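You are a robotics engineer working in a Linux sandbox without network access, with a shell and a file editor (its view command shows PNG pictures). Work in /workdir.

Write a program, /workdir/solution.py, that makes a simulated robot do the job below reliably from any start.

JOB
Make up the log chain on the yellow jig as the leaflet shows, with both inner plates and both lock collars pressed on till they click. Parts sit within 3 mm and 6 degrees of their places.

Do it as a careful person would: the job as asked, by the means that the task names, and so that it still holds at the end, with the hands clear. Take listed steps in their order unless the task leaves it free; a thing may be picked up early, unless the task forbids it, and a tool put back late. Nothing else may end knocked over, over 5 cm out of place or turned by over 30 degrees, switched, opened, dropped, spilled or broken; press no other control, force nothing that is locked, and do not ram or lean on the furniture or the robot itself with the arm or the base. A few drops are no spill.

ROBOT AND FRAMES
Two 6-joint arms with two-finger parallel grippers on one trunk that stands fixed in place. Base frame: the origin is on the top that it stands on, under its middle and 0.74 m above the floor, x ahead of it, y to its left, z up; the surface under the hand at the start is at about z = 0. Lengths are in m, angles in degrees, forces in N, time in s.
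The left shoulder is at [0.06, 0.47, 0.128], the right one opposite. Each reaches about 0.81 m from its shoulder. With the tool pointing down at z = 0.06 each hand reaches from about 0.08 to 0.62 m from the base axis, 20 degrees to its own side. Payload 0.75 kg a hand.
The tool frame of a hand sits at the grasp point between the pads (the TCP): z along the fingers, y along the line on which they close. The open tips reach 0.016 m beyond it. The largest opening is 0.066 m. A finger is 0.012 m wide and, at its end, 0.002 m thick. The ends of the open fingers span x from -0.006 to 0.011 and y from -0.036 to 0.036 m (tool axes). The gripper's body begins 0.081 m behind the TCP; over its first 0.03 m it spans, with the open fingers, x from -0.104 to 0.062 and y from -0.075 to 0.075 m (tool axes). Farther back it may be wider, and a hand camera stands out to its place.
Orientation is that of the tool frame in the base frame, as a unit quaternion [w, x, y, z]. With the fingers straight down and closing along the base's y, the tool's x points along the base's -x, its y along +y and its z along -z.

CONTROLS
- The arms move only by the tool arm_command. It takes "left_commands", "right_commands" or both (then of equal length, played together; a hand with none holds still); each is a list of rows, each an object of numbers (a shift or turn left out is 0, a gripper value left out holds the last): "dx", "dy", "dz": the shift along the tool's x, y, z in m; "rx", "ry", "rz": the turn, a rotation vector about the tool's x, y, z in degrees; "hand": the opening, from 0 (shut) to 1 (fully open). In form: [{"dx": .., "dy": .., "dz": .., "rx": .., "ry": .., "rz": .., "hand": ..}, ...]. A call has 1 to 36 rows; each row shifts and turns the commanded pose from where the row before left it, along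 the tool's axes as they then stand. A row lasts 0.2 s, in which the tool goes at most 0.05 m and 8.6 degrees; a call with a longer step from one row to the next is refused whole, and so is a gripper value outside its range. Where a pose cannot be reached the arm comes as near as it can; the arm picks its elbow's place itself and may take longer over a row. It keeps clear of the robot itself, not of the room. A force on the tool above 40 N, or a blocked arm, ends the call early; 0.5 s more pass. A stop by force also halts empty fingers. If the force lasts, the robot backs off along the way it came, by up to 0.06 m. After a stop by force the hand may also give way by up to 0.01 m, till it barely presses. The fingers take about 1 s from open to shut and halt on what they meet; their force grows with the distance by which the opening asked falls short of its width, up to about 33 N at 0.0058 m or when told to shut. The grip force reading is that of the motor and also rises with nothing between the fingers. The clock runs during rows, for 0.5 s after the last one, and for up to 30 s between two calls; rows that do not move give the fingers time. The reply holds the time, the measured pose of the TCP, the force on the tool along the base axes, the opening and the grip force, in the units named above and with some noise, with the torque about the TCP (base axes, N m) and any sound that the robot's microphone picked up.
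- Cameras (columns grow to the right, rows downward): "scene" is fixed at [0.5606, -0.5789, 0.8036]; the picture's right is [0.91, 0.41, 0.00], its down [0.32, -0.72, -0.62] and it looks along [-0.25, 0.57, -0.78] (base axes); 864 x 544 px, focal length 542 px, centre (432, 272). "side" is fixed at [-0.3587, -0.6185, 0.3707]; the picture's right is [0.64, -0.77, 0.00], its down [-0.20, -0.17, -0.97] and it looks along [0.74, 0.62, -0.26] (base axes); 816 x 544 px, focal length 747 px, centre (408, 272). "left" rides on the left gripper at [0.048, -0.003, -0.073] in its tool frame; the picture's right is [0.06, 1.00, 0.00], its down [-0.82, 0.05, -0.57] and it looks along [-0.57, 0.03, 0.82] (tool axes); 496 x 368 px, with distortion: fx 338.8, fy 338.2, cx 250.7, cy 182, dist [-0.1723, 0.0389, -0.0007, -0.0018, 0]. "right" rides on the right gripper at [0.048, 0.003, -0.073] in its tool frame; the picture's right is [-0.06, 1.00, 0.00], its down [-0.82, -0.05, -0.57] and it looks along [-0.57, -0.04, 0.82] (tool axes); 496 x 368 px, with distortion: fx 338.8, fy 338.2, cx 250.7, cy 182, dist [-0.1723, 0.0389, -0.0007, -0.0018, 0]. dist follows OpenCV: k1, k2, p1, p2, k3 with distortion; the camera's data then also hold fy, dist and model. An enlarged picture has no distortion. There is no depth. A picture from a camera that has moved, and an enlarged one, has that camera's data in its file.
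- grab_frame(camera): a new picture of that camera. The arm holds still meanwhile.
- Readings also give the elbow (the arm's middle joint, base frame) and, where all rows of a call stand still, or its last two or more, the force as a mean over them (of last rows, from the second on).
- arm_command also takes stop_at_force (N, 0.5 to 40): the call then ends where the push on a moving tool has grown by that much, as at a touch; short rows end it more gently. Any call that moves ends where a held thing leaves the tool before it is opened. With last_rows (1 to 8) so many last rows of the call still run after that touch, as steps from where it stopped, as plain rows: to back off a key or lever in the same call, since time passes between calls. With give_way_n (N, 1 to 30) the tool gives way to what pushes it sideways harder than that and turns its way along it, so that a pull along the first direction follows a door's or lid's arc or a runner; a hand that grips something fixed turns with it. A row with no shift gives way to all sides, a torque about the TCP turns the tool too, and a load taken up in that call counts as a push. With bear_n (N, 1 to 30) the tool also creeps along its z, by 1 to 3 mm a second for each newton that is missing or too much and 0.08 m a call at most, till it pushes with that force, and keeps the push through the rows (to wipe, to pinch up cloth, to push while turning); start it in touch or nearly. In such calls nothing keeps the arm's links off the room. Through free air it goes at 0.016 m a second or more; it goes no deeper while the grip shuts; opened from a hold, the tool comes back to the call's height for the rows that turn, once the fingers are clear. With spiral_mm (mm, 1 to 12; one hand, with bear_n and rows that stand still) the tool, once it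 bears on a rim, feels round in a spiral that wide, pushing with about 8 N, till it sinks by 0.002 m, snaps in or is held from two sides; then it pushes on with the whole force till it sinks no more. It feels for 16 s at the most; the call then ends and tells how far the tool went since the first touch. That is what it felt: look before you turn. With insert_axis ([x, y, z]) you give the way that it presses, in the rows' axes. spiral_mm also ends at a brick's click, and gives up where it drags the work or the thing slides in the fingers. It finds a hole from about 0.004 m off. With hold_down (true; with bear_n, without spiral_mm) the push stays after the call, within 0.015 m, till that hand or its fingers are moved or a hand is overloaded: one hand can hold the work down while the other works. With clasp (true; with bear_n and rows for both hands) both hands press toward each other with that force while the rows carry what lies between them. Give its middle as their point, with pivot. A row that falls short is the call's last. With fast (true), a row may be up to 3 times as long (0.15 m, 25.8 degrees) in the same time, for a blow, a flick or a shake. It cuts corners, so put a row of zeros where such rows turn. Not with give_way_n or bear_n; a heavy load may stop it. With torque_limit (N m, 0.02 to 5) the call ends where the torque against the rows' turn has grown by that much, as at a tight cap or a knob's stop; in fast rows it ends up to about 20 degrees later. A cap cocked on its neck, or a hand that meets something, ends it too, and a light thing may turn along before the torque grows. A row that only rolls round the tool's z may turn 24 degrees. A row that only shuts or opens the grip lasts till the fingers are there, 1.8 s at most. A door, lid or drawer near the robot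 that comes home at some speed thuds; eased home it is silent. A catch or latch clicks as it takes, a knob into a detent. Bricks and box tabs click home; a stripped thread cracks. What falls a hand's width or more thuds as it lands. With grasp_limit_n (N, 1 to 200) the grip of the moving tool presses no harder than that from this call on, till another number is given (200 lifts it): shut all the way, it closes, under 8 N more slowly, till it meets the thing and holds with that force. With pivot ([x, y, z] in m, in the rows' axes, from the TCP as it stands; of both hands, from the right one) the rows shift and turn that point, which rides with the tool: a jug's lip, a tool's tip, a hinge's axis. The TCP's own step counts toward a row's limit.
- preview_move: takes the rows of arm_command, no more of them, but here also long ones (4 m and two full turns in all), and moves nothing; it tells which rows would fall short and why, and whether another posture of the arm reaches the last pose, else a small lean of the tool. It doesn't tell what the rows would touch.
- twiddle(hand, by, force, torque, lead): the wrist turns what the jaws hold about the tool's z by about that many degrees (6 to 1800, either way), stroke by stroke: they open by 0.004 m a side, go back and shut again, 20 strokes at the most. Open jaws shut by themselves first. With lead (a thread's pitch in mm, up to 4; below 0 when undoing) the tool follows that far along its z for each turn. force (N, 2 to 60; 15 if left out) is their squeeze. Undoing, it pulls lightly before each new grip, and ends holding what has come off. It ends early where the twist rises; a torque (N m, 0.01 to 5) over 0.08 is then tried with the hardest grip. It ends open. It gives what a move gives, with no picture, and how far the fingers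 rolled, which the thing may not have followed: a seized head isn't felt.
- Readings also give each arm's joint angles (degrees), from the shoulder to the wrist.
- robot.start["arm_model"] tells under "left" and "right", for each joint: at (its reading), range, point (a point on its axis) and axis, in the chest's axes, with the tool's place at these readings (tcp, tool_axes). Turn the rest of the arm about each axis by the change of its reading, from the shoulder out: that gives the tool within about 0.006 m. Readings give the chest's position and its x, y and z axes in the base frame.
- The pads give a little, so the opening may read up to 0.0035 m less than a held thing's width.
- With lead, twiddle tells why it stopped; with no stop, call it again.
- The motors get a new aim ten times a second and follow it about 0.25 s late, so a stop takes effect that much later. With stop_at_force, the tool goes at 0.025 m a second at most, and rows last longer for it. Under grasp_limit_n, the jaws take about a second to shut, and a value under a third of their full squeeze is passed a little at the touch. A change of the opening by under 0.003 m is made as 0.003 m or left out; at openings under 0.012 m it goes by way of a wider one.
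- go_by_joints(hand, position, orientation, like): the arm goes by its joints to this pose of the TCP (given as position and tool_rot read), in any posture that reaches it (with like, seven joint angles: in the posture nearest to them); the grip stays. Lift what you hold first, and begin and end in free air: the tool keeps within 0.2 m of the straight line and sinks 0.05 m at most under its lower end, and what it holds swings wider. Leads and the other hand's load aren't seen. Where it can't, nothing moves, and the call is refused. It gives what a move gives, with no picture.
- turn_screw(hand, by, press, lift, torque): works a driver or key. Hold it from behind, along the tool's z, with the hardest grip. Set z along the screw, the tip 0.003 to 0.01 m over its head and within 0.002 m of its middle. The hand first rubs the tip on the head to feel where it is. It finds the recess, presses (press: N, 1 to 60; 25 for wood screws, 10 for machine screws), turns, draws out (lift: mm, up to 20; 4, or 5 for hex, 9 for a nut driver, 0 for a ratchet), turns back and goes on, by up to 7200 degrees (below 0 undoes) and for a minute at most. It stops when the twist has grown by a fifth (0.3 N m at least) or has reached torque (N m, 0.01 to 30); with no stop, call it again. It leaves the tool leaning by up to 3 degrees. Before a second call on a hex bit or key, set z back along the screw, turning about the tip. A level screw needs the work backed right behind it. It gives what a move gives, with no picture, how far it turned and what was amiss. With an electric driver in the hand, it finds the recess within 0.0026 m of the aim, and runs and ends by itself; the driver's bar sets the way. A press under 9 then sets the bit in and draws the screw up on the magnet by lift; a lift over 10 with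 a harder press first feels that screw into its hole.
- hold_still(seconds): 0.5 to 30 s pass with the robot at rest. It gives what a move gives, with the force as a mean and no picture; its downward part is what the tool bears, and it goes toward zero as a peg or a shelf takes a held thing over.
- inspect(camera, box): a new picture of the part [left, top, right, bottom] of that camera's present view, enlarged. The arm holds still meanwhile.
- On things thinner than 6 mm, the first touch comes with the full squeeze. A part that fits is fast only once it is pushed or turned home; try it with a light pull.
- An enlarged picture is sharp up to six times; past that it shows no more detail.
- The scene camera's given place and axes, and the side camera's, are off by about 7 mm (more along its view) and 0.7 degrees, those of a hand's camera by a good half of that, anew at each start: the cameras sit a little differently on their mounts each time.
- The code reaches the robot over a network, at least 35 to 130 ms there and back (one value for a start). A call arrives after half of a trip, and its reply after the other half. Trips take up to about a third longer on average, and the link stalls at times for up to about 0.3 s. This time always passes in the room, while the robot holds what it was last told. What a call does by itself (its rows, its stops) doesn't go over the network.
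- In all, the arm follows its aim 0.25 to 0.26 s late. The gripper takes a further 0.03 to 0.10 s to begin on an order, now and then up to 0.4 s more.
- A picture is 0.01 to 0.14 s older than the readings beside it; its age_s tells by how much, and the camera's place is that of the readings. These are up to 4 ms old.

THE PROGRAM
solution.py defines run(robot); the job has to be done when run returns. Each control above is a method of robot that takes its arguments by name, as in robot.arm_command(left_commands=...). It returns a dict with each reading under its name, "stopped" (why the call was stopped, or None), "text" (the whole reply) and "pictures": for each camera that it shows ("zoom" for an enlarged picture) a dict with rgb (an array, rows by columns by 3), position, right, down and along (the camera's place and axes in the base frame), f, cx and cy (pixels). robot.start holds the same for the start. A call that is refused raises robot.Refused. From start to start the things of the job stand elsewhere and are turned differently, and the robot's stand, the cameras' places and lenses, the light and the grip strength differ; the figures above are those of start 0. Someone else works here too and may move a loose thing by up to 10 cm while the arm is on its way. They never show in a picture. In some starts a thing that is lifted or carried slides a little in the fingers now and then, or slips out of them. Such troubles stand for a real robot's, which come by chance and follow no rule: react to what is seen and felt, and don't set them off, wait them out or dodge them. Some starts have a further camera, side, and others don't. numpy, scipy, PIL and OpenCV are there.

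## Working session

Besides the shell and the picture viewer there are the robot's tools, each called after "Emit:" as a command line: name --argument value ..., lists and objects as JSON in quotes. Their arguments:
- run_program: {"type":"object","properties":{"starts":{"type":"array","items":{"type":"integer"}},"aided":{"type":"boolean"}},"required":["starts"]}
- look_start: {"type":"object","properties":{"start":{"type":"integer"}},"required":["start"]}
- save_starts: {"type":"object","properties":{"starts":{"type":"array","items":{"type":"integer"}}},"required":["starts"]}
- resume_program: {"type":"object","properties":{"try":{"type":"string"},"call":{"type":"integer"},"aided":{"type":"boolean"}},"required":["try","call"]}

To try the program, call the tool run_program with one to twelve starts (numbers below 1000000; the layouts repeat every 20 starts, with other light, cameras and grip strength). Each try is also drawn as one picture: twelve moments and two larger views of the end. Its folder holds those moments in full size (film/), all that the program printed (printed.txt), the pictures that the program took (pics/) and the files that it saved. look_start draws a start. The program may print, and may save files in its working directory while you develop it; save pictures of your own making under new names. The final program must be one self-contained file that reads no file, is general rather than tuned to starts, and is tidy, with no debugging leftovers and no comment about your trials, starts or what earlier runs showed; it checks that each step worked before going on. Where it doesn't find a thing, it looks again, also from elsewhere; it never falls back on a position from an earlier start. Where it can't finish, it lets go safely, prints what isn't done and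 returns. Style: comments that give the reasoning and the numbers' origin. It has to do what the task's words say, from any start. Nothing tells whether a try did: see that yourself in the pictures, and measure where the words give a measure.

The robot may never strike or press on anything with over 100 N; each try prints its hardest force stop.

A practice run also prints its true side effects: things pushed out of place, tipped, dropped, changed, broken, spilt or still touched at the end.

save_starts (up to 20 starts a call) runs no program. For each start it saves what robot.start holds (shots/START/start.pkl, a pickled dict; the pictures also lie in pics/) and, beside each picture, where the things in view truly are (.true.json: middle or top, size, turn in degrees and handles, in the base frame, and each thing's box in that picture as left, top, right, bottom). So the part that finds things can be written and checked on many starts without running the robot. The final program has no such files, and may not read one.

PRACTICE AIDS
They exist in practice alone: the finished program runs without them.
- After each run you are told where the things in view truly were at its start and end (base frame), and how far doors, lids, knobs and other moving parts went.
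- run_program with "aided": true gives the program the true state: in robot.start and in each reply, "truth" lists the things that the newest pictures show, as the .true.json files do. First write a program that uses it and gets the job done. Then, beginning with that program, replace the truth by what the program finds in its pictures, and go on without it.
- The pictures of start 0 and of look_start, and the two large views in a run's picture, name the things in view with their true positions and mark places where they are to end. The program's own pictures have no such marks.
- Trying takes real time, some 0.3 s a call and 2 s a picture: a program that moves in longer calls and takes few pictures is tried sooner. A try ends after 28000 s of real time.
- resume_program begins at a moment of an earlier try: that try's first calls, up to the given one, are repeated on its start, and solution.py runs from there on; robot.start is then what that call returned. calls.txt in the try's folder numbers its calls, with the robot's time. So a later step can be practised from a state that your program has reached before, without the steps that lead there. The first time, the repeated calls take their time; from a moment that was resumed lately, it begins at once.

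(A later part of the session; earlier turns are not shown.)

```bash
cd /workdir; awk '/advance shim/{f=1} /advance spur/{f=0} f' runs/020_start22/trace.txt | cut -c1-230 | head -120
```

```text
462 912s === advance shim 2
462 912s grip 0.05 right [183. -56.   2.] lean 0 partlean 0 gap 35.00 tips -0.00 q [71. 35. 86.  6. 58. -5.] cpu 0.05
465 920s  close [('shim', 0.77, 183.2, -54.9, 1.3, 0)]
465 920s grip 0.02 right [183. -55.   1.] lean 0 partlean 0 gap 35.00 tips -0.00 q [71. 36. 86.  6. 59. -4.] cpu 0.04
468 926s  settle 0.65
469 926s  last look [0.13 0.02 0.04]
471 929s  lower short 0.83 miss 0.96 F [ 0.3 -0.8  9.2]
472 930s  gap 0 -> 23.50 33.0
474 932s  in hand 0.80 [ 3.39 -0.05 15.97] [  0.46   0.03 -57.29] gap 23.50
474 932s placing (np.float64(0.01), array([354., -60.,  51.]))
476 937s  settle 1.12
477 937s  in hand 0.78 [ 3.39 -0.05 15.97] [  0.46   0.03 -57.29] gap 23.50
477 937s  chain 0.47 [0.   0.73 0.  ] drift [-0.4  -0.59  0.59] [ 0.06 -0.07  0.04]
477 937s  sight off [ 1.5   0.13 23.4 ]
482 952s  settle 0.76
483 952s  in hand 0.78 [ 3.39 -0.05 15.97] [  0.46   0.03 -57.29] gap 23.50
483 952s  chain 0.47 [0.56 0.75 0.  ] drift [-0.45 -0.34  1.06] [ 0.   -0.11  0.05]
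483 952s  sight off [ 0.22 -0.86 19.76]
485 955s  lower short 0.18 miss 0.67 F [-0.2  2.5  2.4]
486 957s  lower short 0.47 miss 0.39 F [0.4 1.4 1.5]
487 958s  gap 32.00 -> 31.40 0.0
490 962s  chain 0.66 [0.86 0.77 0.79] drift [-0.31 -0.09  0.52] [ 0.13 -0.11 -0.13]
490 962s  verify 0.69 [ 0.73  0.12 -0.  ] [ 0.   -0.   -0.07]
490 962s === advance shim 1
490 962s grip 2.27 right [130. -16.   1.] lean 10 partlean 0 gap 35.00 tips 0.00 q [74. 39. 80. 17. 61. 80.] cpu 0.17
492 964s  close [('shim', 0.75, 129.3, -15.2, 1.3, 0)]
492 964s grip 2.27 right [129. -15.   1.] lean 10 partlean 0 gap 35.00 tips 0.00 q [74. 39. 80. 17. 61. 81.] cpu 0.10
495 973s  settle 0.32
496 973s  last look [-0.1   0.3   0.17]
498 976s  lower short 0.97 miss 1.74 F [0.6 1.8 8.2]
499 977s  gap 0 -> 6.20 33.3
500 978s  gap 35.00 -> 34.70 0.1
500 978s !!! shim: the fingers closed to 6 mm
501 981s === advance shim 1
501 981s grip 3.38 right [129. -15.   1.] lean 20 partlean 0 gap 35.00 tips 0.00 q [  71.   40.   80.   28.   63. -107.] cpu 0.38
503 987s  close [('shim', 0.77, 125.6, -33.3, 1.3, 0)]
503 987s grip 2.25 right [126. -33.   1.] lean 10 partlean 0 gap 35.00 tips 0.00 q [74. 38. 82. 17. 63. 67.] cpu 0.13
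506 998s  settle 0.99
507 998s  last look [-1.21  0.49  0.14]
509 1002s  settle 0.69
512 1006s  lower short 0.88 miss 1.20 F [0.7 0.9 9.4]
513 1008s  gap 0 -> 0.00 24.7
514 1009s  gap 35.00 -> 34.70 0.0
514 1009s !!! shim: the fingers closed to 0 mm
515 1012s === advance shim 1
515 1012s grip 3.38 right [124. -33.   1.] lean 20 partlean 0 gap 35.00 tips -0.00 q [  71.   37.   85.   29.   61. -108.] cpu 0.48
517 1018s  close [('shim', 0.77, 124.4, -13.0, 1.3, 0)]
517 1018s grip 3.42 right [124. -13.   1.] lean 20 partlean 0 gap 35.00 tips 0.00 q [73. 50. 63. 19. 82. 37.] cpu 0.25
520 1028s  settle 1.16
521 1028s  last look [-0.84  0.11  0.56]
525 1032s  lower short 0.81 miss 1.20 F [-1.4 -3.9  7.4]
526 1033s  gap 0 -> 0.00 25.4
527 1035s  gap 35.00 -> 34.70 0.0
527 1035s !!! shim: the fingers closed to 0 mm
528 1037s === advance shim 1
528 1037s grip 3.53 right [124. -13.   2.] lean 20 partlean 0 gap 35.00 tips -0.00 q [72. 35. 91. 30. 49. 99.] cpu 0.59
530 1043s  close [('shim', 0.78, 115.4, -4.6, 1.3, 0)]
530 1043s grip 3.44 right [115.  -5.   1.] lean 20 partlean 0 gap 35.00 tips 0.00 q [73. 47. 68. 24. 75. 53.] cpu 0.31
534 1056s  settle 2.83
535 1056s  last look [-0.01  0.51  0.38]
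537 1060s  settle 1.16
539 1063s  lower short 1.03 miss 1.39 F [ 1.1  1.5 10.8]
540 1064s  gap 0 -> 0.00 24.3
541 1066s  gap 35.00 -> 34.40 0.0
541 1066s !!! shim: the fingers closed to 0 mm
542 1068s === advance shim 1
542 1068s grip 3.47 right [115.  -4.   2.] lean 20 partlean 0 gap 35.00 tips -0.00 q [72. 41. 80. 29. 62. 77.] cpu 0.66
544 1077s  close [('shim', 0.78, 107.8, -4.6, 1.3, 0)]
544 1077s grip 3.48 right [108.  -5.   1.] lean 20 partlean 0 gap 35.00 tips -0.00 q [73. 40. 81. 29. 61. 78.] cpu 0.35
548 1090s  settle 0.93
549 1090s  last look [-0.16  0.73  0.29]
551 1094s  settle 0.59
554 1098s  lower short 1.26 miss 1.06 F [1.5 0.2 9.3]
555 1099s  gap 0 -> 0.00 25.4
556 1101s  gap 35.00 -> 34.70 0.1
556 1101s !!! shim: the fingers closed to 0 mm
557 1103s === advance shim 1
557 1103s grip 5.43 right [108.  -4.   2.] lean 20 partlean 0 gap 35.00 tips -0.00 q [74. 47. 69. 24. 75. 54.] cpu 1.15
559 1110s  close [('shim', 0.78, 109.1, 9.0, 1.3, 0)]
559 1110s grip 3.46 right [109.   9.   1.] lean 20 partlean 0 gap 35.00 tips 0.00 q [73. 46. 70. 26. 71. 65.] cpu 0.33
563 1124s  settle 0.32
564 1124s  last look [-0.1   0.82  0.26]
567 1128s  lower short 1.17 miss 0.37 F [ 1.6  0.2 10.1]
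568 1128s   ## stopped in row 2 (right hand): the held thing left the tool; the commanded pose is now the measured one []
569 1130s !!! shim: stopped in row 2 (right hand): the held thing left the tool; the commanded pose is now the measured one
570 1133s === advance shim 1
570 1133s grip 3.48 right [109.  10.   2.] lean 20 partlean 0 gap 35.00 tips 0.00 q [74. 40. 81. 29. 56. 90.] cpu 0.80
573 1139s  close [('shim', 0.71, 105.9, 13.5, 1.3, 0)]
573 1139s grip 3.87 right [106.  13.   1.] lean 20 partlean 0 gap 35.00 tips 0.00 q [74. 42. 78. 29. 60. 84.] cpu 0.45
575 1146s  settle 1.05
576 1146s  last look [0.09 0.09 0.35]
578 1148s  lower short 1.16 miss 1.22 F [0.5 0.2 8.4]
579 1150s  gap 0 -> 0.00 23.8
580 1151s  gap 35.00 -> 34.70 0.1
580 1151s !!! shim: the fingers closed to 0 mm
581 1154s === advance shim 1
581 1154s grip 4.65 left [106.  14.   2.] lean 20 partlean 0 gap 35.00 tips 0.00 q [-74.  38.  86. -25.  56. -79.] cpu 1.26
584 1164s  close [('shim', 0.78, 98.7, 0.6, 1.3, 0)]
584 1164s grip 7.52 left [99.  1.  1.] lean 30 partlean 0 gap 35.00 tips 0.00 q [-72.  37.  90. -40.  50. -78.] cpu 0.86
588 1178s  settle 2.03
589 1178s  last look [-0.32 -0.67  1.06]
590 1181s  settle 1.05
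594 1185s  lower short 1.33 miss 1.46 F [ 2.8  4.  10.6]
595 1186s  gap 0 -> 23.50 33.8
597 1188s  in hand 0.78 [ 1.22  0.1  16.95] [ 29.44   2.6  -49.08] gap 23.50
597 1188s placing (np.float64(2.58), array([353.,   5.,  51.]))
600 1202s  settle 6.73
601 1202s  in hand 0.79 [ 1.61  0.04 17.13] [ 30.3    2.55 -48.56] gap 23.50
601 1202s  chain 0.82 [0.   0.67 0.  ] drift [ 0.39 -0.35  0.98] [0.18 0.1  0.02]
601 1202s  sight off [-0.07 -5.89 22.13]
605 1215s  settle 0.97
606 1215s  in hand 0.70 [ 1.61  0.04 17.13] [ 30.3    2.55 -48.56] gap 23.50
606 1215s  chain 0.82 [0.   0.66 0.  ] drift [ 0.42 -0.44  0.76] [0.2  0.09 0.02]
606 1215s  sight off [ 0.93  0.19 20.51]
610 1219s  lower short 3.10 miss 0.85 F [-1.7  0.4  7.3]
611 1222s  wiggle 3 at [ 0.49  1.21 -6.21] F [ 2.3 -5.1  0.4]
615 1227s  lower short 0.87 miss 0.82 F [-0.5 -2.1  7.2]
616 1228s  gap 32.00 -> 31.40 0.1
619 1232s  chain 0.56 [0.74 0.69 0.71] drift [ 0.24  0.37 -0.26] [ 0.01  0.04 -0.09]
619 1232s  verify 0.72 [-0.53  0.71 -0.  ] [-0.   -0.   -0.07]
```

```bash
cd /workdir; wc -l src/*.py dev/*.py; ls runs | tail -30; cat mk.sh
```

```text
    95 src/a_geom.py
   431 src/b_vision.py
    62 src/c_kin.py
   189 src/d_parts.py
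   372 src/e_arm.py
   202 src/f_find.py
   244 src/g_bench.py
   221 src/h_plan.py
   348 src/i_job.py
     3 dev/boot.py
    54 dev/data.py
   105 dev/dims.py
     4 dev/ed.py
    47 dev/exp2.py
    19 dev/exp3.py
    47 dev/exp4.py
    24 dev/exp5.py
    76 dev/exp6.py
    20 dev/exp7.py
    96 dev/exp_head.py
    93 dev/harness.py
    35 dev/kin0.py
    22 dev/plot.py
    28 dev/tools.py
  2837 total
018_start19
018_start3
018_start4
018_start5
018_start7
018_start8
019_start20
019_start21
019_start22
019_start23
019_start26
019_start28
019_start29
019_start31
019_start32
019_start33
019_start36
019_start39
020_start22
020_start23
020_start24
020_start25
020_start27
020_start30
020_start34
020_start35
020_start37
020_start38
020_start39
020_start41
#!/bin/bash
cd /workdir; cat src/*.py dev/harness.py "$@" > solution.py; python3 -c "import solution"; rm -rf __pycache__
```

```bash
cd /workdir; cat src/a_geom.py src/c_kin.py src/d_parts.py
```

```text
import contextlib
import functools
import itertools
import math
from collections import namedtuple

import cv2
import numpy as np
from scipy.linalg import block_diag
from scipy.spatial import ConvexHull

# Lengths are in mm and angles in radians throughout; the robot's metres and
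# degrees are converted where they come in and go out. A pose is a 4x4 matrix.
DEG = math.pi / 180
X, Y, Z = np.eye(3)
DOWN = np.diag([-1.0, 1, -1])            # the tool pointing down, its camera on the robot's side


def turn(vector):
    return cv2.Rodrigues(np.asarray(vector, float))[0]


def turn_of(matrix):
    """The rotation vector of a matrix (Rodrigues rounds tiny turns to zero)."""
    sine = np.array([matrix[2, 1] - matrix[1, 2], matrix[0, 2] - matrix[2, 0],
                     matrix[1, 0] - matrix[0, 1]]) / 2
    if np.linalg.norm(sine) < 1e-3 and np.trace(matrix[:3, :3]) > 0:
        return sine
    return cv2.Rodrigues(np.ascontiguousarray(matrix[:3, :3]))[0].ravel()


def pose(shift=(0, 0, 0), rotation=(0, 0, 0)):
    """A pose from a shift and a rotation (a matrix or a rotation vector)."""
    result = np.eye(4)
    rotation = np.asarray(rotation, float)
    result[:3, :3] = rotation if rotation.ndim == 2 else turn(rotation)
    result[:3, 3] = shift
    return result


def inverse(t):
    return pose(-t[:3, :3].T @ t[:3, 3], t[:3, :3].T)


def carry(t, points):
    return np.asarray(points, float) @ t[:3, :3].T + t[:3, 3]


def six(t):
    """Shift and rotation vector of a pose, as one vector."""
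    return np.r_[t[:3, 3], turn_of(t)]


def unit(v):
    return v / np.maximum(np.linalg.norm(v, axis=-1, keepdims=True), 1e-12)


def heading(v):
    return math.atan2(v[1], v[0])


def nearest_rotation(matrix):
    u, _, v = np.linalg.svd(matrix)
    return u @ v


def quaternion_matrix(q):
    w, v = q[0], np.asarray(q[1:], float)
    return turn(unit(v) * 2 * math.atan2(np.linalg.norm(v), w))


def lifted(t, height):
    return pose(Z * height) @ t


def levelled(t, z, eye=None):
    """A pose made level and brought to a height: straight, or along the line to an eye."""
    ray = Z if eye is None else eye - t[:3, 3]
    return pose(t[:3, 3] + ray * (z - t[2, 3]) / ray[2], Z * heading(t[:3, 0]))


def apart(a, b):
    """The distance between two points as seen from above."""
    return math.hypot(a[0] - b[0], a[1] - b[1])


def box_round(point, reach):
    return point + reach * np.array(list(itertools.product((-1, 1), (-1, 1), (0,))))


def lean_of(t):
    """How far a frame's z axis is from the vertical, pointing up or down."""
    return math.acos(min(1, abs(t[2, 2])))


class Linkage:
    """One arm as its motors read it: waist, shoulder, elbow, forearm roll,
    wrist pitch and wrist roll, the last three meeting in one point."""

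    MOVING = [0, 1, 3, 4, 5, 6]          # the robot lists a seventh, fixed joint
    AXES = np.array([Z, Y, Y, Z, Y, Z])

    def __init__(self, start, side):
        model = start["arm_model"][side]
        chest = pose(np.array(start["chest position"]) * 1000,
                     nearest_rotation(np.array(start["chest axes"]).T))
        points = carry(chest, np.array(model["point"])[self.MOVING] * 1000)
        axes = np.array(model["axis"])[self.MOVING] @ chest[:3, :3].T
        at = np.array(model["at"])[self.MOVING] * DEG
        tool = chest @ pose(np.array(model["tcp"]) * 1000,
                            nearest_rotation(np.array(model["tool_axes"]).T))
        self.shoulder, elbow, wrist = points[1], points[2], points[4]
        upper, fore = elbow - self.shoulder, wrist - elbow
        self.lengths = np.linalg.norm([upper, fore, tool[:3, 3] - wrist], axis=1)
        # Own angles: the heading of the arm's plane, then turns about the axes
        # above, all zero with the arm stretched straight up.
        across = np.cross(Z, unit((wrist - self.shoulder) * [1, 1, 0]))
        own = np.array([Z, across, across, unit(fore), axes[4] * np.sign(axes[4] @ across), tool[:3, 2]])
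        self.signs = np.sign(np.sum(own * axes, axis=1))
        self.zeros = self.solve(tool) - self.signs * at
        ends = self.zeros[:, None] + self.signs[:, None] * np.array(model["range"])[self.MOVING] * DEG
        self.low, self.high = ends.min(axis=1), ends.max(axis=1)

    def angles(self, readings):
        return self.zeros + self.signs * np.array(readings)[self.MOVING] * DEG

    def chain(self, q):
        """The tool's pose, and a point on and the direction of each joint's axis."""
        rotation, point = np.eye(3), self.shoulder
        points, axes = np.empty((6, 3)), np.empty((6, 3))
        for i, length in enumerate((0, self.lengths[0], self.lengths[1], 0, 0, self.lengths[2])):
            points[i], axes[i] = point, rotation @ self.AXES[i]
            rotation = rotation @ turn(self.AXES[i] * q[i])
            point = point + rotation[:, 2] * length
        return pose(point, rotation), points, axes

    def tool(self, q):
        return self.chain(q)[0]

    def jacobian(self, q):
        tool, points, axes = self.chain(q)
        return np.vstack([np.cross(axes, tool[:3, 3] - points).T, axes.T])

    def solve(self, tool):
        """Joint angles (elbow up, wrist bent down) for a pose; None beyond reach."""
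        a, b, c = self.lengths
        w = tool[:3, 3] - c * tool[:3, 2] - self.shoulder
        cosine = (w @ w - a * a - b * b) / (2 * a * b)
        if abs(cosine) > 1:
            return None
        elbow = math.acos(cosine)
        shoulder = math.atan2(math.hypot(w[0], w[1]), w[2]) - math.atan2(b * math.sin(elbow), a + b * cosine)
        r = (turn(Z * heading(w)) @ turn(Y * (shoulder + elbow))).T @ tool[:3, :3]
        return np.array([heading(w), shoulder, elbow, math.atan2(r[1, 2], r[0, 2]),
                         math.acos(np.clip(r[2, 2], -1, 1)), math.atan2(r[2, 1], -r[2, 0])])


# Sizes of the kit, measured in enlarged pictures. Each part's frame has its
# origin in the middle of its underside, x along its length and z up.
HALF_PITCH, PLATE_RADIUS, PLATE = 33.0, 15.8, 4.0
ENDS = (-HALF_PITCH, HALF_PITCH)
OUTLINE = stadium(HALF_PITCH, PLATE_RADIUS)
SPUR_TIP = 39.8
SPUR = np.array([[22, PLATE_RADIUS], [5, SPUR_TIP], [-5, SPUR_TIP], [-22, PLATE_RADIUS]])
JIG_TOP, RIB_TOP, PAD_TOP, PEG_TOP, RAIL_TOP = 12.0, 15.7, 16.3, 42.6, 12.0
PIN_RADIUS, PIN_TOP, BUSH_RADIUS, BUSH_TOP = 5.45, 57.0, 8.2, 35.0
SHIM_TOP = 2.0


def plate_shape(bore=0):
    return Shape().slab(OUTLINE, 0, PLATE, [(x, 0, bore) for x in ENDS] if bore else ())


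def link_shape(radius, top, bevel, bore=0):
    link = plate_shape(bore)
    for x in ENDS:
        link.turned(x, radius, PLATE, top, bevel, 0, bore, bevel)
    return link


def jig_shape():
    jig = Shape().slab(rectangle(-134.4, 134.4, -35.5, 35.5), 0, JIG_TOP)
    for side in (-1, 1):
        jig.slab(rectangle(side * 50.4, side * 119.5, -18.5, 18.5), JIG_TOP, PAD_TOP)
        jig.slab(rectangle(-41.5, 41.5, side * 17.3, side * 21.5), JIG_TOP, RIB_TOP)
        jig.turned(side * 3 * HALF_PITCH, 5.35, PAD_TOP, PEG_TOP, 2)
        for y in (-27, 27):
            jig.loop(circle(side * 125, y, 3.5), JIG_TOP + 1)
    return jig


def rails_shape(length, apart):
    rails = Shape()
    for y in (-apart / 2, apart / 2):
        rails.slab(rectangle(-length / 2, length / 2, y - 4, y + 4), 0, RAIL_TOP)
        for x in (5 - length / 2, length / 2 - 5):
            rails.loop(circle(x, y, 3.5), RAIL_TOP + 1)
    return rails


def leaflet_shape():
    face = np.array([[0, -210, 0], [0, 210, 0], [193, 210, 265], [193, -210, 265], [0, -210, 0]], float)
    return Shape().solid(np.vstack([face[:4], face[2:4] * (1, 1, 0)])).edge(face)


def stand_shape():
    """A block that holds another job's tools upright: an arbor, a drill and a thumb screw."""
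    stand = Shape().slab(rectangle(-20, 130, -20, 20), 0, 35).turned(110, 9, 35, 41, 0.5)
    stand.turned(0, 12, 35, 58, 0.5).turned(0, 16.5, 58, 63.5, 0.5).turned(0, 8, 63.5, 116, 0.5).loop(circle(0, 0, 4), 116)
    return stand.solid(np.vstack([raised(circle(60, 0, 3, 4), z) for z in (35, 114)]))


class Hold:
    """Two opposite sides of a part that the fingertips can pinch: the point midway between
    their top edges, how far apart and how high they are, and how unwelcome the hold is.
    A round one can be pinched from any side, the others only along the part's y."""

    def __init__(self, top, width, height, is_round=False, cost=0.0):
        self.top, self.width, self.height = np.array(top, float), width, height
        self.is_round, self.cost = is_round, cost


class Kind:
    """A sort of thing to look for. `period` is the turn in degrees after which it looks the
    same (0 if round), and `face` holds points of its top, where its tint is judged. `leans` are turns
    about its x and y with which it often leans on something, `falls` further ones after a fall."""

    def __init__(self, name, count, shape, period, face=(), tint=None, holds=(), leans=(), falls=()):
        self.name, self.count, self.shape, self.period = name, count, shape, period
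        self.face, self.tint, self.holds, self.leans, self.falls = np.array(face), tint, holds, leans, falls
        self.centre = (shape.corners.min(axis=0) + shape.corners.max(axis=0)) / 2 * Z
        self.radius = np.linalg.norm(shape.corners[:, :2], axis=1).max()
        self.holes = [(x, 0, 0) for x in (ENDS if period else (0,))]
        self.step = 1.25 if self.radius < 20 else 2.5 if self.radius < 100 else 3.5      # of the search's grid

    def turns(self):
        """The turns about its axis after which it fits the same place again."""
        return [pose(rotation=Z * yaw * DEG) for yaw in range(0, 360, self.period or 15)]

    def stances(self, fallen=False, yaws=None):
        """Poses over the origin in which it may rest: level, or leaning on a rail or the like.
        One that has fallen may also lie on the jig, on the chain or on its side."""
        yaws = yaws or np.arange(0, self.period or 1, min(6, 120 * self.step / self.radius))
        heights = RESTS if fallen else RESTS[:2] if self.leans else RESTS[:1]
        found = [pose(Z * z, Z * yaw * DEG) for yaw in yaws for z in heights]
        for lean, yaw in itertools.product(self.leans + self.falls * fallen, yaws if self.period else range(0, 360, 20)):
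            at = self.grounded(turn(Z * yaw * DEG) @ turn(np.array([*lean, 0]) * DEG))
            found += [lifted(at, z) for z in RESTS[:1 + fallen]]
        return found

    def grounded(self, rotation):
        """The pose over the origin in which it touches the table when turned so."""
        at = pose(-rotation @ self.centre, rotation)
        return lifted(at, -lowest([Body(self.shape, at)]))


def rolls(*degrees):
    return tuple((side * angle, 0) for angle in degrees for side in (-1, 1))


def slopes(*degrees):
    return tuple(lean[::-1] for lean in rolls(*degrees))


def ring_kind(name, count, tint, radius, height, bore, bevel, leans=(), falls=(25, 90)):
    return Kind(name, count, Shape().turned(0, radius, 0, height, bevel, bevel, bore, bevel), 0,
                raised(circle(0, 0, (radius + bore) / 2, 16), height), tint,
                [Hold(Z * height, 2 * radius, height, is_round=True)], rolls(*leans)[::2], rolls(*falls)[::2])


def link_kind(name, count, radius, top, bevel, bore=0):
    """A link is taken by one of its pins or by its plate."""
    by_a_pin = [Hold((x, 0, top), 2 * radius, top - PLATE, is_round=True) for x in ENDS]
    return Kind(name, count, link_shape(radius, top, bevel, bore), 180, PLATE_FACE, STEEL, by_a_pin + PLATE_HOLDS,
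                falls=slopes(10, 20) + rolls(12, 27, 101))


# Tints against the wood (see View.tinted), each about twice as wide as what pictures show.
STEEL, BRASS = ((-0.3, 0.05), (-0.5, 0.05)), ((-0.12, 0.25), (0.06, 2))
PAPER = ((-0.3, -0.035), (-0.5, -0.1))
RED, BLUE = ((0.25, 2), (-0.4, 0.3)), ((-2, -0.22), (-2, -0.25))
PLATE_FACE = raised(np.array(list(itertools.product(np.linspace(-20, 20, 7), (-9, 0, 9)))), PLATE)
PLATE_HOLDS = [Hold((x, 0, PLATE), 2 * PLATE_RADIUS, PLATE) for x in (0, -10, 10, -20, 20)]
# The spur plate is taken from its back to the spur's tip, or else beside the spur.
SPUR_HOLDS = [Hold((0, (SPUR_TIP - PLATE_RADIUS) / 2, PLATE), SPUR_TIP + PLATE_RADIUS, PLATE),
              *(Hold((x, 0, PLATE), 2 * PLATE_RADIUS, PLATE) for x in (-30, 30))]
# What a part may come to lie on: the table, the jig or a rail, a link's plate, the rollers, the bushes.
RESTS = (0, JIG_TOP, 18, 46, 53)

PIN_LINK = link_kind("pin link", 1, PIN_RADIUS, PIN_TOP, 1.5)
BUSH_LINK = link_kind("bush link", 2, BUSH_RADIUS, BUSH_TOP, 0.6, 5.9)
ROLLER = ring_kind("roller", 4, STEEL, 14, 26, 9, 1)
# With one end on a rail a plate slopes by up to 14 degrees, with one side on it by twice that.
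INNER_PLATE = Kind("inner plate", 2, plate_shape(8.75), 180, PLATE_FACE, STEEL, PLATE_HOLDS,
                   slopes(13) + rolls(27), slopes(26) + rolls(14, 42, 58))
SHIM = ring_kind("shim", 2, BRASS, 12.5, SHIM_TOP, 6, 0.6, leans=(18, 35, 52), falls=(68,))
SPUR_PLATE = Kind("spur plate", 1, plate_shape(5.9).slab(SPUR, 0, PLATE), 360, PLATE_FACE, RED, SPUR_HOLDS,
                  slopes(13), slopes(26) + rolls(14, 27, 42, 58))
COLLAR = ring_kind("lock collar", 2, BLUE, 10.6, 11, 5.8, 1)
PARTS = (PIN_LINK, BUSH_LINK, ROLLER, INNER_PLATE, SHIM, SPUR_PLATE, COLLAR)

JIG = jig_shape()
LEAFLET = Kind("leaflet", 2, leaflet_shape(), 360, [(3.5, y, 5) for y in range(-200, 201, 20)], PAPER)
FIXTURES = (LEAFLET, Kind("shim rails", 1, rails_shape(110, 15), 180),
            Kind("plate rails", 1, rails_shape(240, 66), 180), Kind("tool stand", 1, stand_shape(), 360))

PINCH = np.array([4.0, 0, 16])           # midway between the fingertips, in the tool frame
TIP_HALF_WIDTH, TIP_THICKNESS, OPENING = 5.0, 1.6, 66.0


@functools.lru_cache(maxsize=256)
def finger_shape(gap):
    """Both fingers in the tool frame: wedges, measured at the tip and 35 mm behind it."""
    tip = np.array([[9.1, 0, 16], [-1, 0, 16], [-1, TIP_THICKNESS, 16], [9.1, TIP_THICKNESS, 16]]) + Y * gap / 2
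    middle = np.array([[15.7, 3.8, -19], [-13.8, 3.5, -19], [-14.3, 17, -19], [16, 17.3, -19]]) + Y * gap / 2
    fingers = Shape()
    for mirror in ((1, 1, 1), (1, -1, 1)):
        fingers.solid(np.vstack([tip, 2 * middle - tip]) * mirror).edge(np.vstack([tip, tip[:1]]) * mirror)
        for line in zip(tip * mirror, middle * mirror):
            fingers.edge(line)
    return fingers


def fingertip_height(tool, gap):
    """How high the lowest inner corner of the fingertips is."""
    return carry(tool, PINCH)[2] - abs(tool[2, 0]) * TIP_HALF_WIDTH - abs(tool[2, 1]) * gap / 2


def palm_shape():
    """The gripper's body, as the robot's description gives it, and the camera's housing."""
    body = np.array(list(itertools.product(np.linspace(-104, 62, 7), np.linspace(-75, 75, 6), (-81, -140))))
    camera = np.array(list(itertools.product((30, 55, 80), (-25, 0, 25), (-62, -110))), float)
    return Shape().solid(body).solid(camera)


PALM = palm_shape()


def hand_at(tool, gap):
    return [Body(finger_shape(round(gap, 1)), tool), Body(PALM, tool)]


def column(x, y, radius, top):
    return Body(Shape().solid(np.vstack([raised(circle(0, 0, radius, 10), z) for z in (0, top)])), pose((x, y, 0)))
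```

```bash
cd /workdir; cat src/e_arm.py
```

```text
class Setback(Exception):
    """A step didn't go as it should; the caller looks again and retries."""


class Lost(Setback):
    """A part is nowhere to be seen."""


class Blocked(Setback):
    """There is no free way to a pose."""


def camera_pose(picture):
    axes = np.column_stack([picture["right"], picture["down"], picture["along"]])
    return pose(np.array(picture["position"]) * 1000, nearest_rotation(axes))


def cautious(information, shift, degrees):
    """A fit's information, allowing for errors that the fit cannot know of."""
    return np.linalg.inv(4 * np.linalg.inv(information + sureness(100, 30)) + np.linalg.inv(sureness(shift, degrees)))


def eased(start, end, pace=6):
    """Values from start to end, a row each: at most `pace` apart, slowly at first and last."""
    if abs(end - start) < 0.1:
        return [end]
    speeds = np.r_[0.5, np.ones(int(abs(end - start) / pace) + 1), 0.5, 0.2]
    return start + (end - start) * np.cumsum(speeds) / speeds.sum()


RUN_UP = 24                              # mm above its goal from where an exact approach begins
LEANS = ((0, 0), (16, 0), (-16, 0), (0, 15), (0, -15), (32, 0), (-32, 0))


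class Arm:
    """One arm with its hand camera. Poses are true ones over the table; joint
    angles are those that the motors read."""

    # What the readings leave out: where the arm's foot stands, an offset in each
    # joint (the waist's is part of the foot's) and how the camera sits on the hand.
    DOUBT = np.r_[40, 40, 8, np.array([0.7, 0.7, 5, 0.01, 1.2, 1.2, 4, 3, 2]) * DEG, [4] * 3, [0.4 * DEG] * 3]
    # The controller keeps the waist from turning over 76.5 degrees towards the trunk.
    INWARD = 74 * DEG
    # How far friction lets each joint trail its aim.
    FRICTION = np.array([0.25, 0.65, 0.35, 0.12, 0.15, 0.35]) * DEG
    # N mm for each radian that a joint is kept off its aim, from the readings when pressing on the table.
    STIFFNESS = np.array([3, 4.2, 2.9, 1.2, 1.2, 0.5]) * 1000 / DEG

    def __init__(self, robot, side):
        self.robot, self.side = robot, side
        self.outward = 1 if side == "left" else -1
        self.linkage = Linkage(robot.start, side)
        self.take(robot.start)
        self.given_mount = inverse(self.linkage.tool(self.q)) @ camera_pose(robot.start["pictures"][side])
        self.sightings = []
        self.adopt(np.zeros(18))
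        self.aim = self.q.copy()
        # In fine moves the aim is off by the sag, by the friction on the way down and by what experience adds.
        self.drag, self.bias = np.zeros(6), np.zeros(6)
        self.held, self.hold, self.in_hand = None, None, None     # a part, by what, and its pose in the tool frame
        self.table, self.parked, self.clicked, self.shaken = None, False, False, False
        # Room for the lag before each joint's end. The shoulder leans back little
        # farther than over its own foot, and the elbow is never straight.
        self.low, self.high = self.linkage.low + 4 * DEG, self.linkage.high - 3 * DEG
        self.low[1:5] = np.array([-14, 30, -75, 25]) * DEG
        self.high[3] = 75 * DEG
        self.low[0], self.high[0] = sorted((-self.outward * self.INWARD, self.outward * 45 * DEG))

    # ---- readings and calibration

    def take(self, reply):
        """Joint angles from all readings: the tool's place is finer than the angles' 0.1 degrees."""
        def reading(name):
            return np.array(reply[f"{self.side}_{name}"])

        q = self.linkage.angles(reading("joint angles"))
        tool = self.linkage.tool(q)
        misses = np.r_[reading("position") * 1000 - tool[:3, 3],
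                       turn_of(quaternion_matrix(reading("tool_rot")) @ tool[:3, :3].T), np.zeros(6)]
        noise = np.r_[[0.1] * 3, [0.08 * DEG] * 3, [0.05 * DEG] * 6]
        slopes = np.vstack([self.linkage.jacobian(q), np.eye(6)])
        self.q = q + np.linalg.lstsq(slopes / noise[:, None], misses / noise, rcond=None)[0]
        self.gap, self.squeeze = reading("gripper_width") * 1000, reading("grasp_force")
        self.force = reading("force")
        self.reply = reply

    def adopt(self, errors):
        self.errors = errors
        shoulder = pose(self.linkage.shoulder)
        self.foot = shoulder @ pose(errors[:3], errors[3:6]) @ inverse(shoulder)
        self.offsets = errors[6:12]
        self.mount = self.given_mount @ pose(errors[12:15], errors[15:])

    def tool(self, q=None):
        return self.foot @ self.linkage.tool((self.q if q is None else q) + self.offsets)

    def joints(self, tool):
        """The joint angles for a pose of the tool, or None if it can't be had."""
        q = self.linkage.solve(inverse(self.foot) @ tool)
        if q is None:
            return None
        return q - self.offsets if self.allows(q - self.offsets) else None

    def allows(self, q, slack=0):
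        """A wall may stand right beside the foot, 105 mm from its axis. The upper
        arm, leaning back towards it, keeps 25 mm within that."""
        overhang = self.linkage.lengths[0] * math.sin(self.linkage.zeros[1] - q[1] - slack / 3) * math.sin(-self.outward * q[0])
        return overhang < 80 and np.all(q > self.low - slack) and np.all(q < self.high + slack)

    def misses(self, errors):
        """How far from their known poses the things were seen, in standard deviations."""
        self.adopt(errors)
        return np.array([root @ six((inverse(jig.pose) @ self.tool(q) if jig else np.eye(4)) @ self.mount @ seen)
                         for q, jig, seen, root in self.sightings])

    def learn(self, view, seen_at, information, jig=None):
        """Refit the errors with one more sighting: of the jig or, without one, of
        the fingers, whose frame is the tool's."""
        trust = cautious(information, 0.5, 0.12) if jig else cautious(information, 0.1, 0.3)
        self.sightings.append((self.q, jig, inverse(view.pose) @ seen_at, np.linalg.cholesky(trust).T))
        self.calibrate()

    def calibrate(self):
        errors = self.errors
        for _ in range(4):
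            now = self.misses(errors)
            slopes = np.stack([self.misses(errors + step) - now
                               for step in np.diag(self.DOUBT) * 1e-3], axis=-1) * 1e3
            weight = 1 / np.sqrt(1 + np.sum(now ** 2, axis=1) / 30)
            slopes = np.vstack([(slopes * weight[:, None, None]).reshape(-1, 18), np.eye(18)])
            misses = np.r_[(now * weight[:, None]).ravel(), errors / self.DOUBT]
            errors = errors - np.linalg.lstsq(slopes, misses, rcond=None)[0] * self.DOUBT
        self.adopt(errors)

    # ---- pictures

    def look(self, points=None):
        """A picture, enlarged to take in the given points."""
        box = np.array([[0, 0], [496, 368]])
        if points is not None:
            local = carry(inverse(self.tool() @ self.mount), points)
            flat = local[:, :2] / np.maximum(local[:, 2:], 1)
            # The lens draws a point at radius r in by about 1 / (1 + 0.17 r^2).
            pixels = flat / (1 + 0.17 * np.minimum(np.sum(flat ** 2, axis=1, keepdims=True), 1.5)) * 338 + (250, 183)
            box = np.array([np.clip(pixels.min(axis=0) - 10, 0, box[1] - 90), np.clip(pixels.max(axis=0) + 10, 90, box[1])])
        picture = self.robot.inspect(camera=self.side, box=box.astype(int).ravel().tolist())["pictures"]["zoom"]
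        view = View(picture, self.tool() @ self.mount, self.table)
        view.blinds = hand_at(self.tool(), self.gap)[:1]
        return view

    # ---- motion

    def sag(self, q):
        """The aim that makes up for the arm's weight: about 1.25 degrees in the
        shoulder at half a metre's reach, and 0.6 in the elbow under a level forearm."""
        fore = math.sin(q[1] + q[2])
        return np.array([0, -0.75 * (math.sin(q[1]) + fore), -0.6 * fore, 0, 0, 0]) * DEG

    def command(self, rows):
        try:
            self.take(self.robot.arm_command(**{self.side + "_commands": rows}))
        except self.robot.Refused as refusal:
            self.regain_aim()
            raise Setback(f"a move was refused: {refusal}")
        self.parked = False
        self.clicked |= any(sound in str(self.reply.get("heard")) for sound in ("snap", "click"))
        trouble = self.reply["stopped"] or next(
            (line for line in self.reply["text"].splitlines() if "out of reach" in line or "leant on" in line), None)
        if trouble:
            self.regain_aim()
            self.shaken = True
            raise Setback(trouble)

    def send(self, aims, gap=None):
        """One row for each aim, or more where a row would be too long."""
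        rows, last = [], self.aim
        for aim in aims:
            step = six(inverse(self.linkage.tool(last)) @ self.linkage.tool(aim))
            count = 1 + int(max(np.linalg.norm(step[:3]) / 46, np.linalg.norm(step[3:]) / (8.2 * DEG)))
            tools = [self.linkage.tool(q) for q in np.linspace(last, aim, count + 1)]
            for before, after in zip(tools, tools[1:]):
                step = six(inverse(before) @ after) / np.repeat((1000, DEG), 3)
                rows.append(dict(zip(("dx", "dy", "dz", "rx", "ry", "rz"), step.tolist())))
            last = aim
        if gap is not None:
            rows[0]["hand"] = min(gap / OPENING, 1)
        for i in range(0, len(rows), 36):
            self.command(rows[i:i + 36])
        self.aim = last

    def set_gap(self, gap):
        """Open or shut the fingers. The second row covers the gripper's late start."""
        self.command([{"hand": min(gap / OPENING, 1)}, {}])

    def regain_aim(self):
        """Rows are steps from the commanded pose, which is unknown at first and
        after a stop; a move by joints to where the tool is sets it anew."""
        self.aim = self.q + self.sag(self.q)
        tool = self.linkage.tool(self.aim)
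        vector = turn_of(tool)
        angle = np.linalg.norm(vector)
        try:
            self.take(self.robot.go_by_joints(
                hand=self.side, position=(tool[:3, 3] / 1000).tolist(), like=list(self.reply[self.side + "_joint angles"]),
                orientation=[math.cos(angle / 2), *(unit(vector) * math.sin(angle / 2)).tolist()]))
        except self.robot.Refused:
            self.aim = self.q.copy()

    def reachable(self, tool):
        """Like joints(), without the margins kept in planning."""
        q = self.linkage.solve(inverse(self.foot) @ tool)
        if q is None or q[2] - self.offsets[2] < 24 * DEG:           # the controller stops the elbow at 19
            raise Setback("a pose was out of reach")
        return q - self.offsets

    def aims(self, tools, rising=False):
        """The aims that lead the tool through these poses. On the way up the
        pitching joints trail on their other side, and the rest stand still."""
        drag = self.drag * (0, -1, -1, 0, -1, 0) if rising else self.drag
        return [q + self.sag(q) + drag + self.bias for q in map(self.reachable, tools)]

    def bodies(self, q=None, gap=None):
        """The hand and what it holds."""
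        tool = self.tool(q)
        held = [Body(self.held.shape, tool @ self.in_hand)] if self.held else []
        return hand_at(tool, self.gap if gap is None else gap) + held

    def has_dropped(self):
        """The pads give by up to 3.5 mm; if the fingers have shut farther, they have lost their hold."""
        return self.held is not None and self.gap < self.hold.width - 5

    def above(self, q, height):
        """Joint angles that put the lowest point of hand and load so high, as
        nearly straight above where q has them as the arm can."""
        tool = self.tool(q)
        rise = height - lowest(self.bodies(q))
        outward = unit((tool[:3, 3] - self.linkage.shoulder) * (1, 1, 0))
        for shift in sorted(range(-120, 130, 6), key=abs) if rise > 1 else ():
            higher = self.joints(pose(Z * rise + outward * shift) @ tool)
            if higher is not None:
                return higher
        return q

    def travel(self, goal, room, gap=None, floor=20):
        """Go to these joint angles by the lowest arch that clears everything, if
        need be drawing the hand in or swinging it away from the trunk on the way."""
        least = min(lowest(self.bodies(q)) for q in (self.q, goal))
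        widest = max(self.gap, gap or 0)
        detours = [np.array([swing * self.outward, -tuck, 1.2 * tuck, 0, -0.2 * tuck, 0]) * DEG
                   for tuck, swing in ((0, 0), (15, 0), (0, 15), (30, 0), (15, 30))]
        for detour, height in itertools.product(detours, np.arange(max(least, floor), 300, 12)):
            ends = [self.above(q, height) for q in (self.q, goal)]
            # The wrist does its rolling in the middle, where there is the most room.
            middle = [np.r_[(np.mean(ends, axis=0) + detour)[:5], end[5]] for end in ends] if detour.any() else []
            if self.is_free([ends[0], *middle, ends[1]], room, widest):
                self.glide([self.q, ends[0], *middle, ends[1], goal], gap)
                # An aim that was set while something pushed on the arm is set once more in free air.
                if self.shaken:
                    self.shaken = False
                    self.regain_aim()
                return
        raise Blocked("there is no free way")

    def is_free(self, corners, room, gap):
        """Under way the tool may be 14 mm off its path; near the path's ends, where it is slow, less."""
        path = np.vstack([np.linspace(start, end, 2 + int(np.abs(end - start).max() / (2 * DEG)))
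                          for start, end in zip(corners, corners[1:])])
        places = np.array([self.tool(q)[:3, 3] for q in path])
        needed = np.minimum(*[room.clearance(self.bodies(path[i], gap)) - 2 + 0.5 * np.linalg.norm(places - places[i], axis=1)
                              for i in (0, -1)])
        return all(room.clearance(self.bodies(q, gap), 14) >= min(need, 14) and self.allows(q, 3 * DEG)
                   for q, need in zip(path[1:], needed[1:]))

    def glide(self, corners, gap=None):
        """Run along a polyline of joint angles, easing in and out and slowing at its corners."""
        aims = []
        for start, end in zip(corners, corners[1:]):
            step = six(inverse(self.linkage.tool(start)) @ self.linkage.tool(end))
            rows = max(np.linalg.norm(step[:3]) / 42, np.linalg.norm(step[3:]) / (7.6 * DEG), abs(end[5] - start[5]) / (9 * DEG))
            if rows > 0.05:
                speeds = np.r_[0.4, np.ones(math.ceil(rows - 0.5)), 0.4]
                aims += [q + self.sag(q) for q in start + np.outer(np.cumsum(speeds) / speeds.sum(), end - start)]
        self.send(aims + [corners[-1] + self.sag(corners[-1])], gap)
        self.bias = np.zeros(6)

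    def miss(self, goal, points):
        """How far sideways these points of the tool frame are from where the goal would put them."""
        return np.linalg.norm((carry(self.tool(), points) - carry(goal, points))[:, :2], axis=1).max()

    def settle(self, goal, points, tolerance, tries=5, shaft=0):
        """Bring the tool nearer to a pose than friction lets it stop by itself. Coming
        always from above and from the same side, each joint lags by the same amount,
        which the next try makes up for. The last `shaft` mm are straight down."""
        outward = (goal[:3, 3] - self.linkage.shoulder) * (1, 1, 0)
        # The waist sticks within 0.3 degrees and the shoulder within up to 1 (9 mm), either way.
        away = Z * RUN_UP + np.cross(Z, outward) * 1.1 * DEG
        up = [pose(Z * shaft + away * share) @ goal for share in (0, 0.5, 1)[0 if shaft else 1:]]
        down = [pose(Z * shaft + away * share) @ goal for share in (0.75, 0.45, 0.22, 0.08, 0)]
        down += [lifted(goal, height) for height in eased(shaft, 0)]
        q = self.reachable(goal)
        self.drag = self.FRICTION * np.tanh((q - self.reachable(up[-1])) / (0.3 * DEG))
        for attempt in range(tries):
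            self.send(self.aims(up, rising=True) + self.aims(down))
            miss, high = self.miss(goal, points), self.tool()[2, 3] - goal[2, 3]
            good = miss < tolerance + 0.1 * attempt and abs(high) < 2
            if not good or tries == 1:
                # A small miss is partly chance. No joint needs over 2 degrees unless something is in the way.
                self.bias = np.clip(self.bias + (q - self.q) * (1 if miss > 1.5 else 0.7), -2 * DEG, 2 * DEG)
            if good:
                break
        return miss

    def lower(self, start, goal):
        """Go straight down from start to goal and return how short it has stayed."""
        self.send(self.aims(lifted(goal, height) for height in eased(start[2, 3] - goal[2, 3], 0)))
        # A shoulder that reverses on the way sticks for up to 15 mm. Free air reads under 4 N.
        for _ in range(5):
            if self.short_of(goal) < 2 or self.force[2] > 4:
                break
            self.bias += (self.reachable(goal) - self.q) * (0, 1, 1, 0, 1, 0) * min(1, 5 / self.short_of(goal))
            self.send(self.aims([goal]))
        # The rest is tried by aiming deeper, till a push stands out from the friction.
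        for deeper in (1, 2, 3):
            if self.short_of(goal) < 0.5 or self.force[2] > 8:
                break
            self.send(self.aims([lifted(goal, -deeper)]))
        return self.short_of(goal)

    def short_of(self, goal):
        return self.tool()[2, 3] - goal[2, 3]

    def pushing(self, force):
        """What to add to an aim for the fingertips to push with this force. Just aiming
        farther would bend the softest joints, and so push in another direction."""
        tool, points, axes = self.linkage.chain(self.q + self.offsets)
        return np.cross(axes, carry(tool, PINCH) - points) @ force / self.STIFFNESS

    def press(self, goal):
        """Push down ever harder until a click is heard. The reading grows by up to 5 N a step
        and the controller stops the arm at 40 N, so the last step begins under 34 N."""
        aim = self.aims([goal])[0]
        for force in range(9, 40, 3):
            if not self.clicked and self.force[2] < 34:
                self.send([aim + self.pushing(-Z * force)])

    def wiggle(self, goal, radius, push=0):
        """Circle round a pose and come back to it, so that a bevel finds its hole. The joints' friction
        swallows about 1.5 mm of the radius, and a sideways push of 2 N or so makes up for the part's."""
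        ring = [turn(Z * 40 * DEG * i) @ X * radius * share for i, share in enumerate(np.r_[0.5, np.ones(10), 0.6, 0.3, 0])]
        aims = self.aims(pose(shift) @ goal for shift in ring)
        self.send([aim - self.drag * (1, 0, 0, 1, 1, 1) + self.pushing(shift / 2 - Z * push) for aim, shift in zip(aims, ring)])

    def rise(self, height):
        """Go straight up from where the tool is or, at the end of the arm's reach, as straight as it can."""
        start = self.tool()
        try:
            aims = self.aims((lifted(start, height - rest) for rest in eased(height, 0, 12)), rising=True)
        except Setback:
            return self.glide([self.q, self.above(self.q, lowest(self.bodies()) + height)])
        self.send(aims)

    def stations(self, point, distance, sight):
        """Joint angles from which the camera sees a point so far away, `sight`
        degrees from the tool's axis (the fingertips are at 26), and the tool's lean."""
        ray = turn(-Y * sight * DEG) @ Z
        for (pitch, roll), yaw in itertools.product(LEANS, range(0, 360, 20)):
            rotation = turn(Z * yaw * DEG) @ DOWN @ turn(np.array([roll, pitch, 0]) * DEG)
            q = self.joints(pose(point - rotation @ (self.mount[:3, 3] + ray * distance), rotation))
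            if q is not None:
                yield q, (pitch, roll)
```

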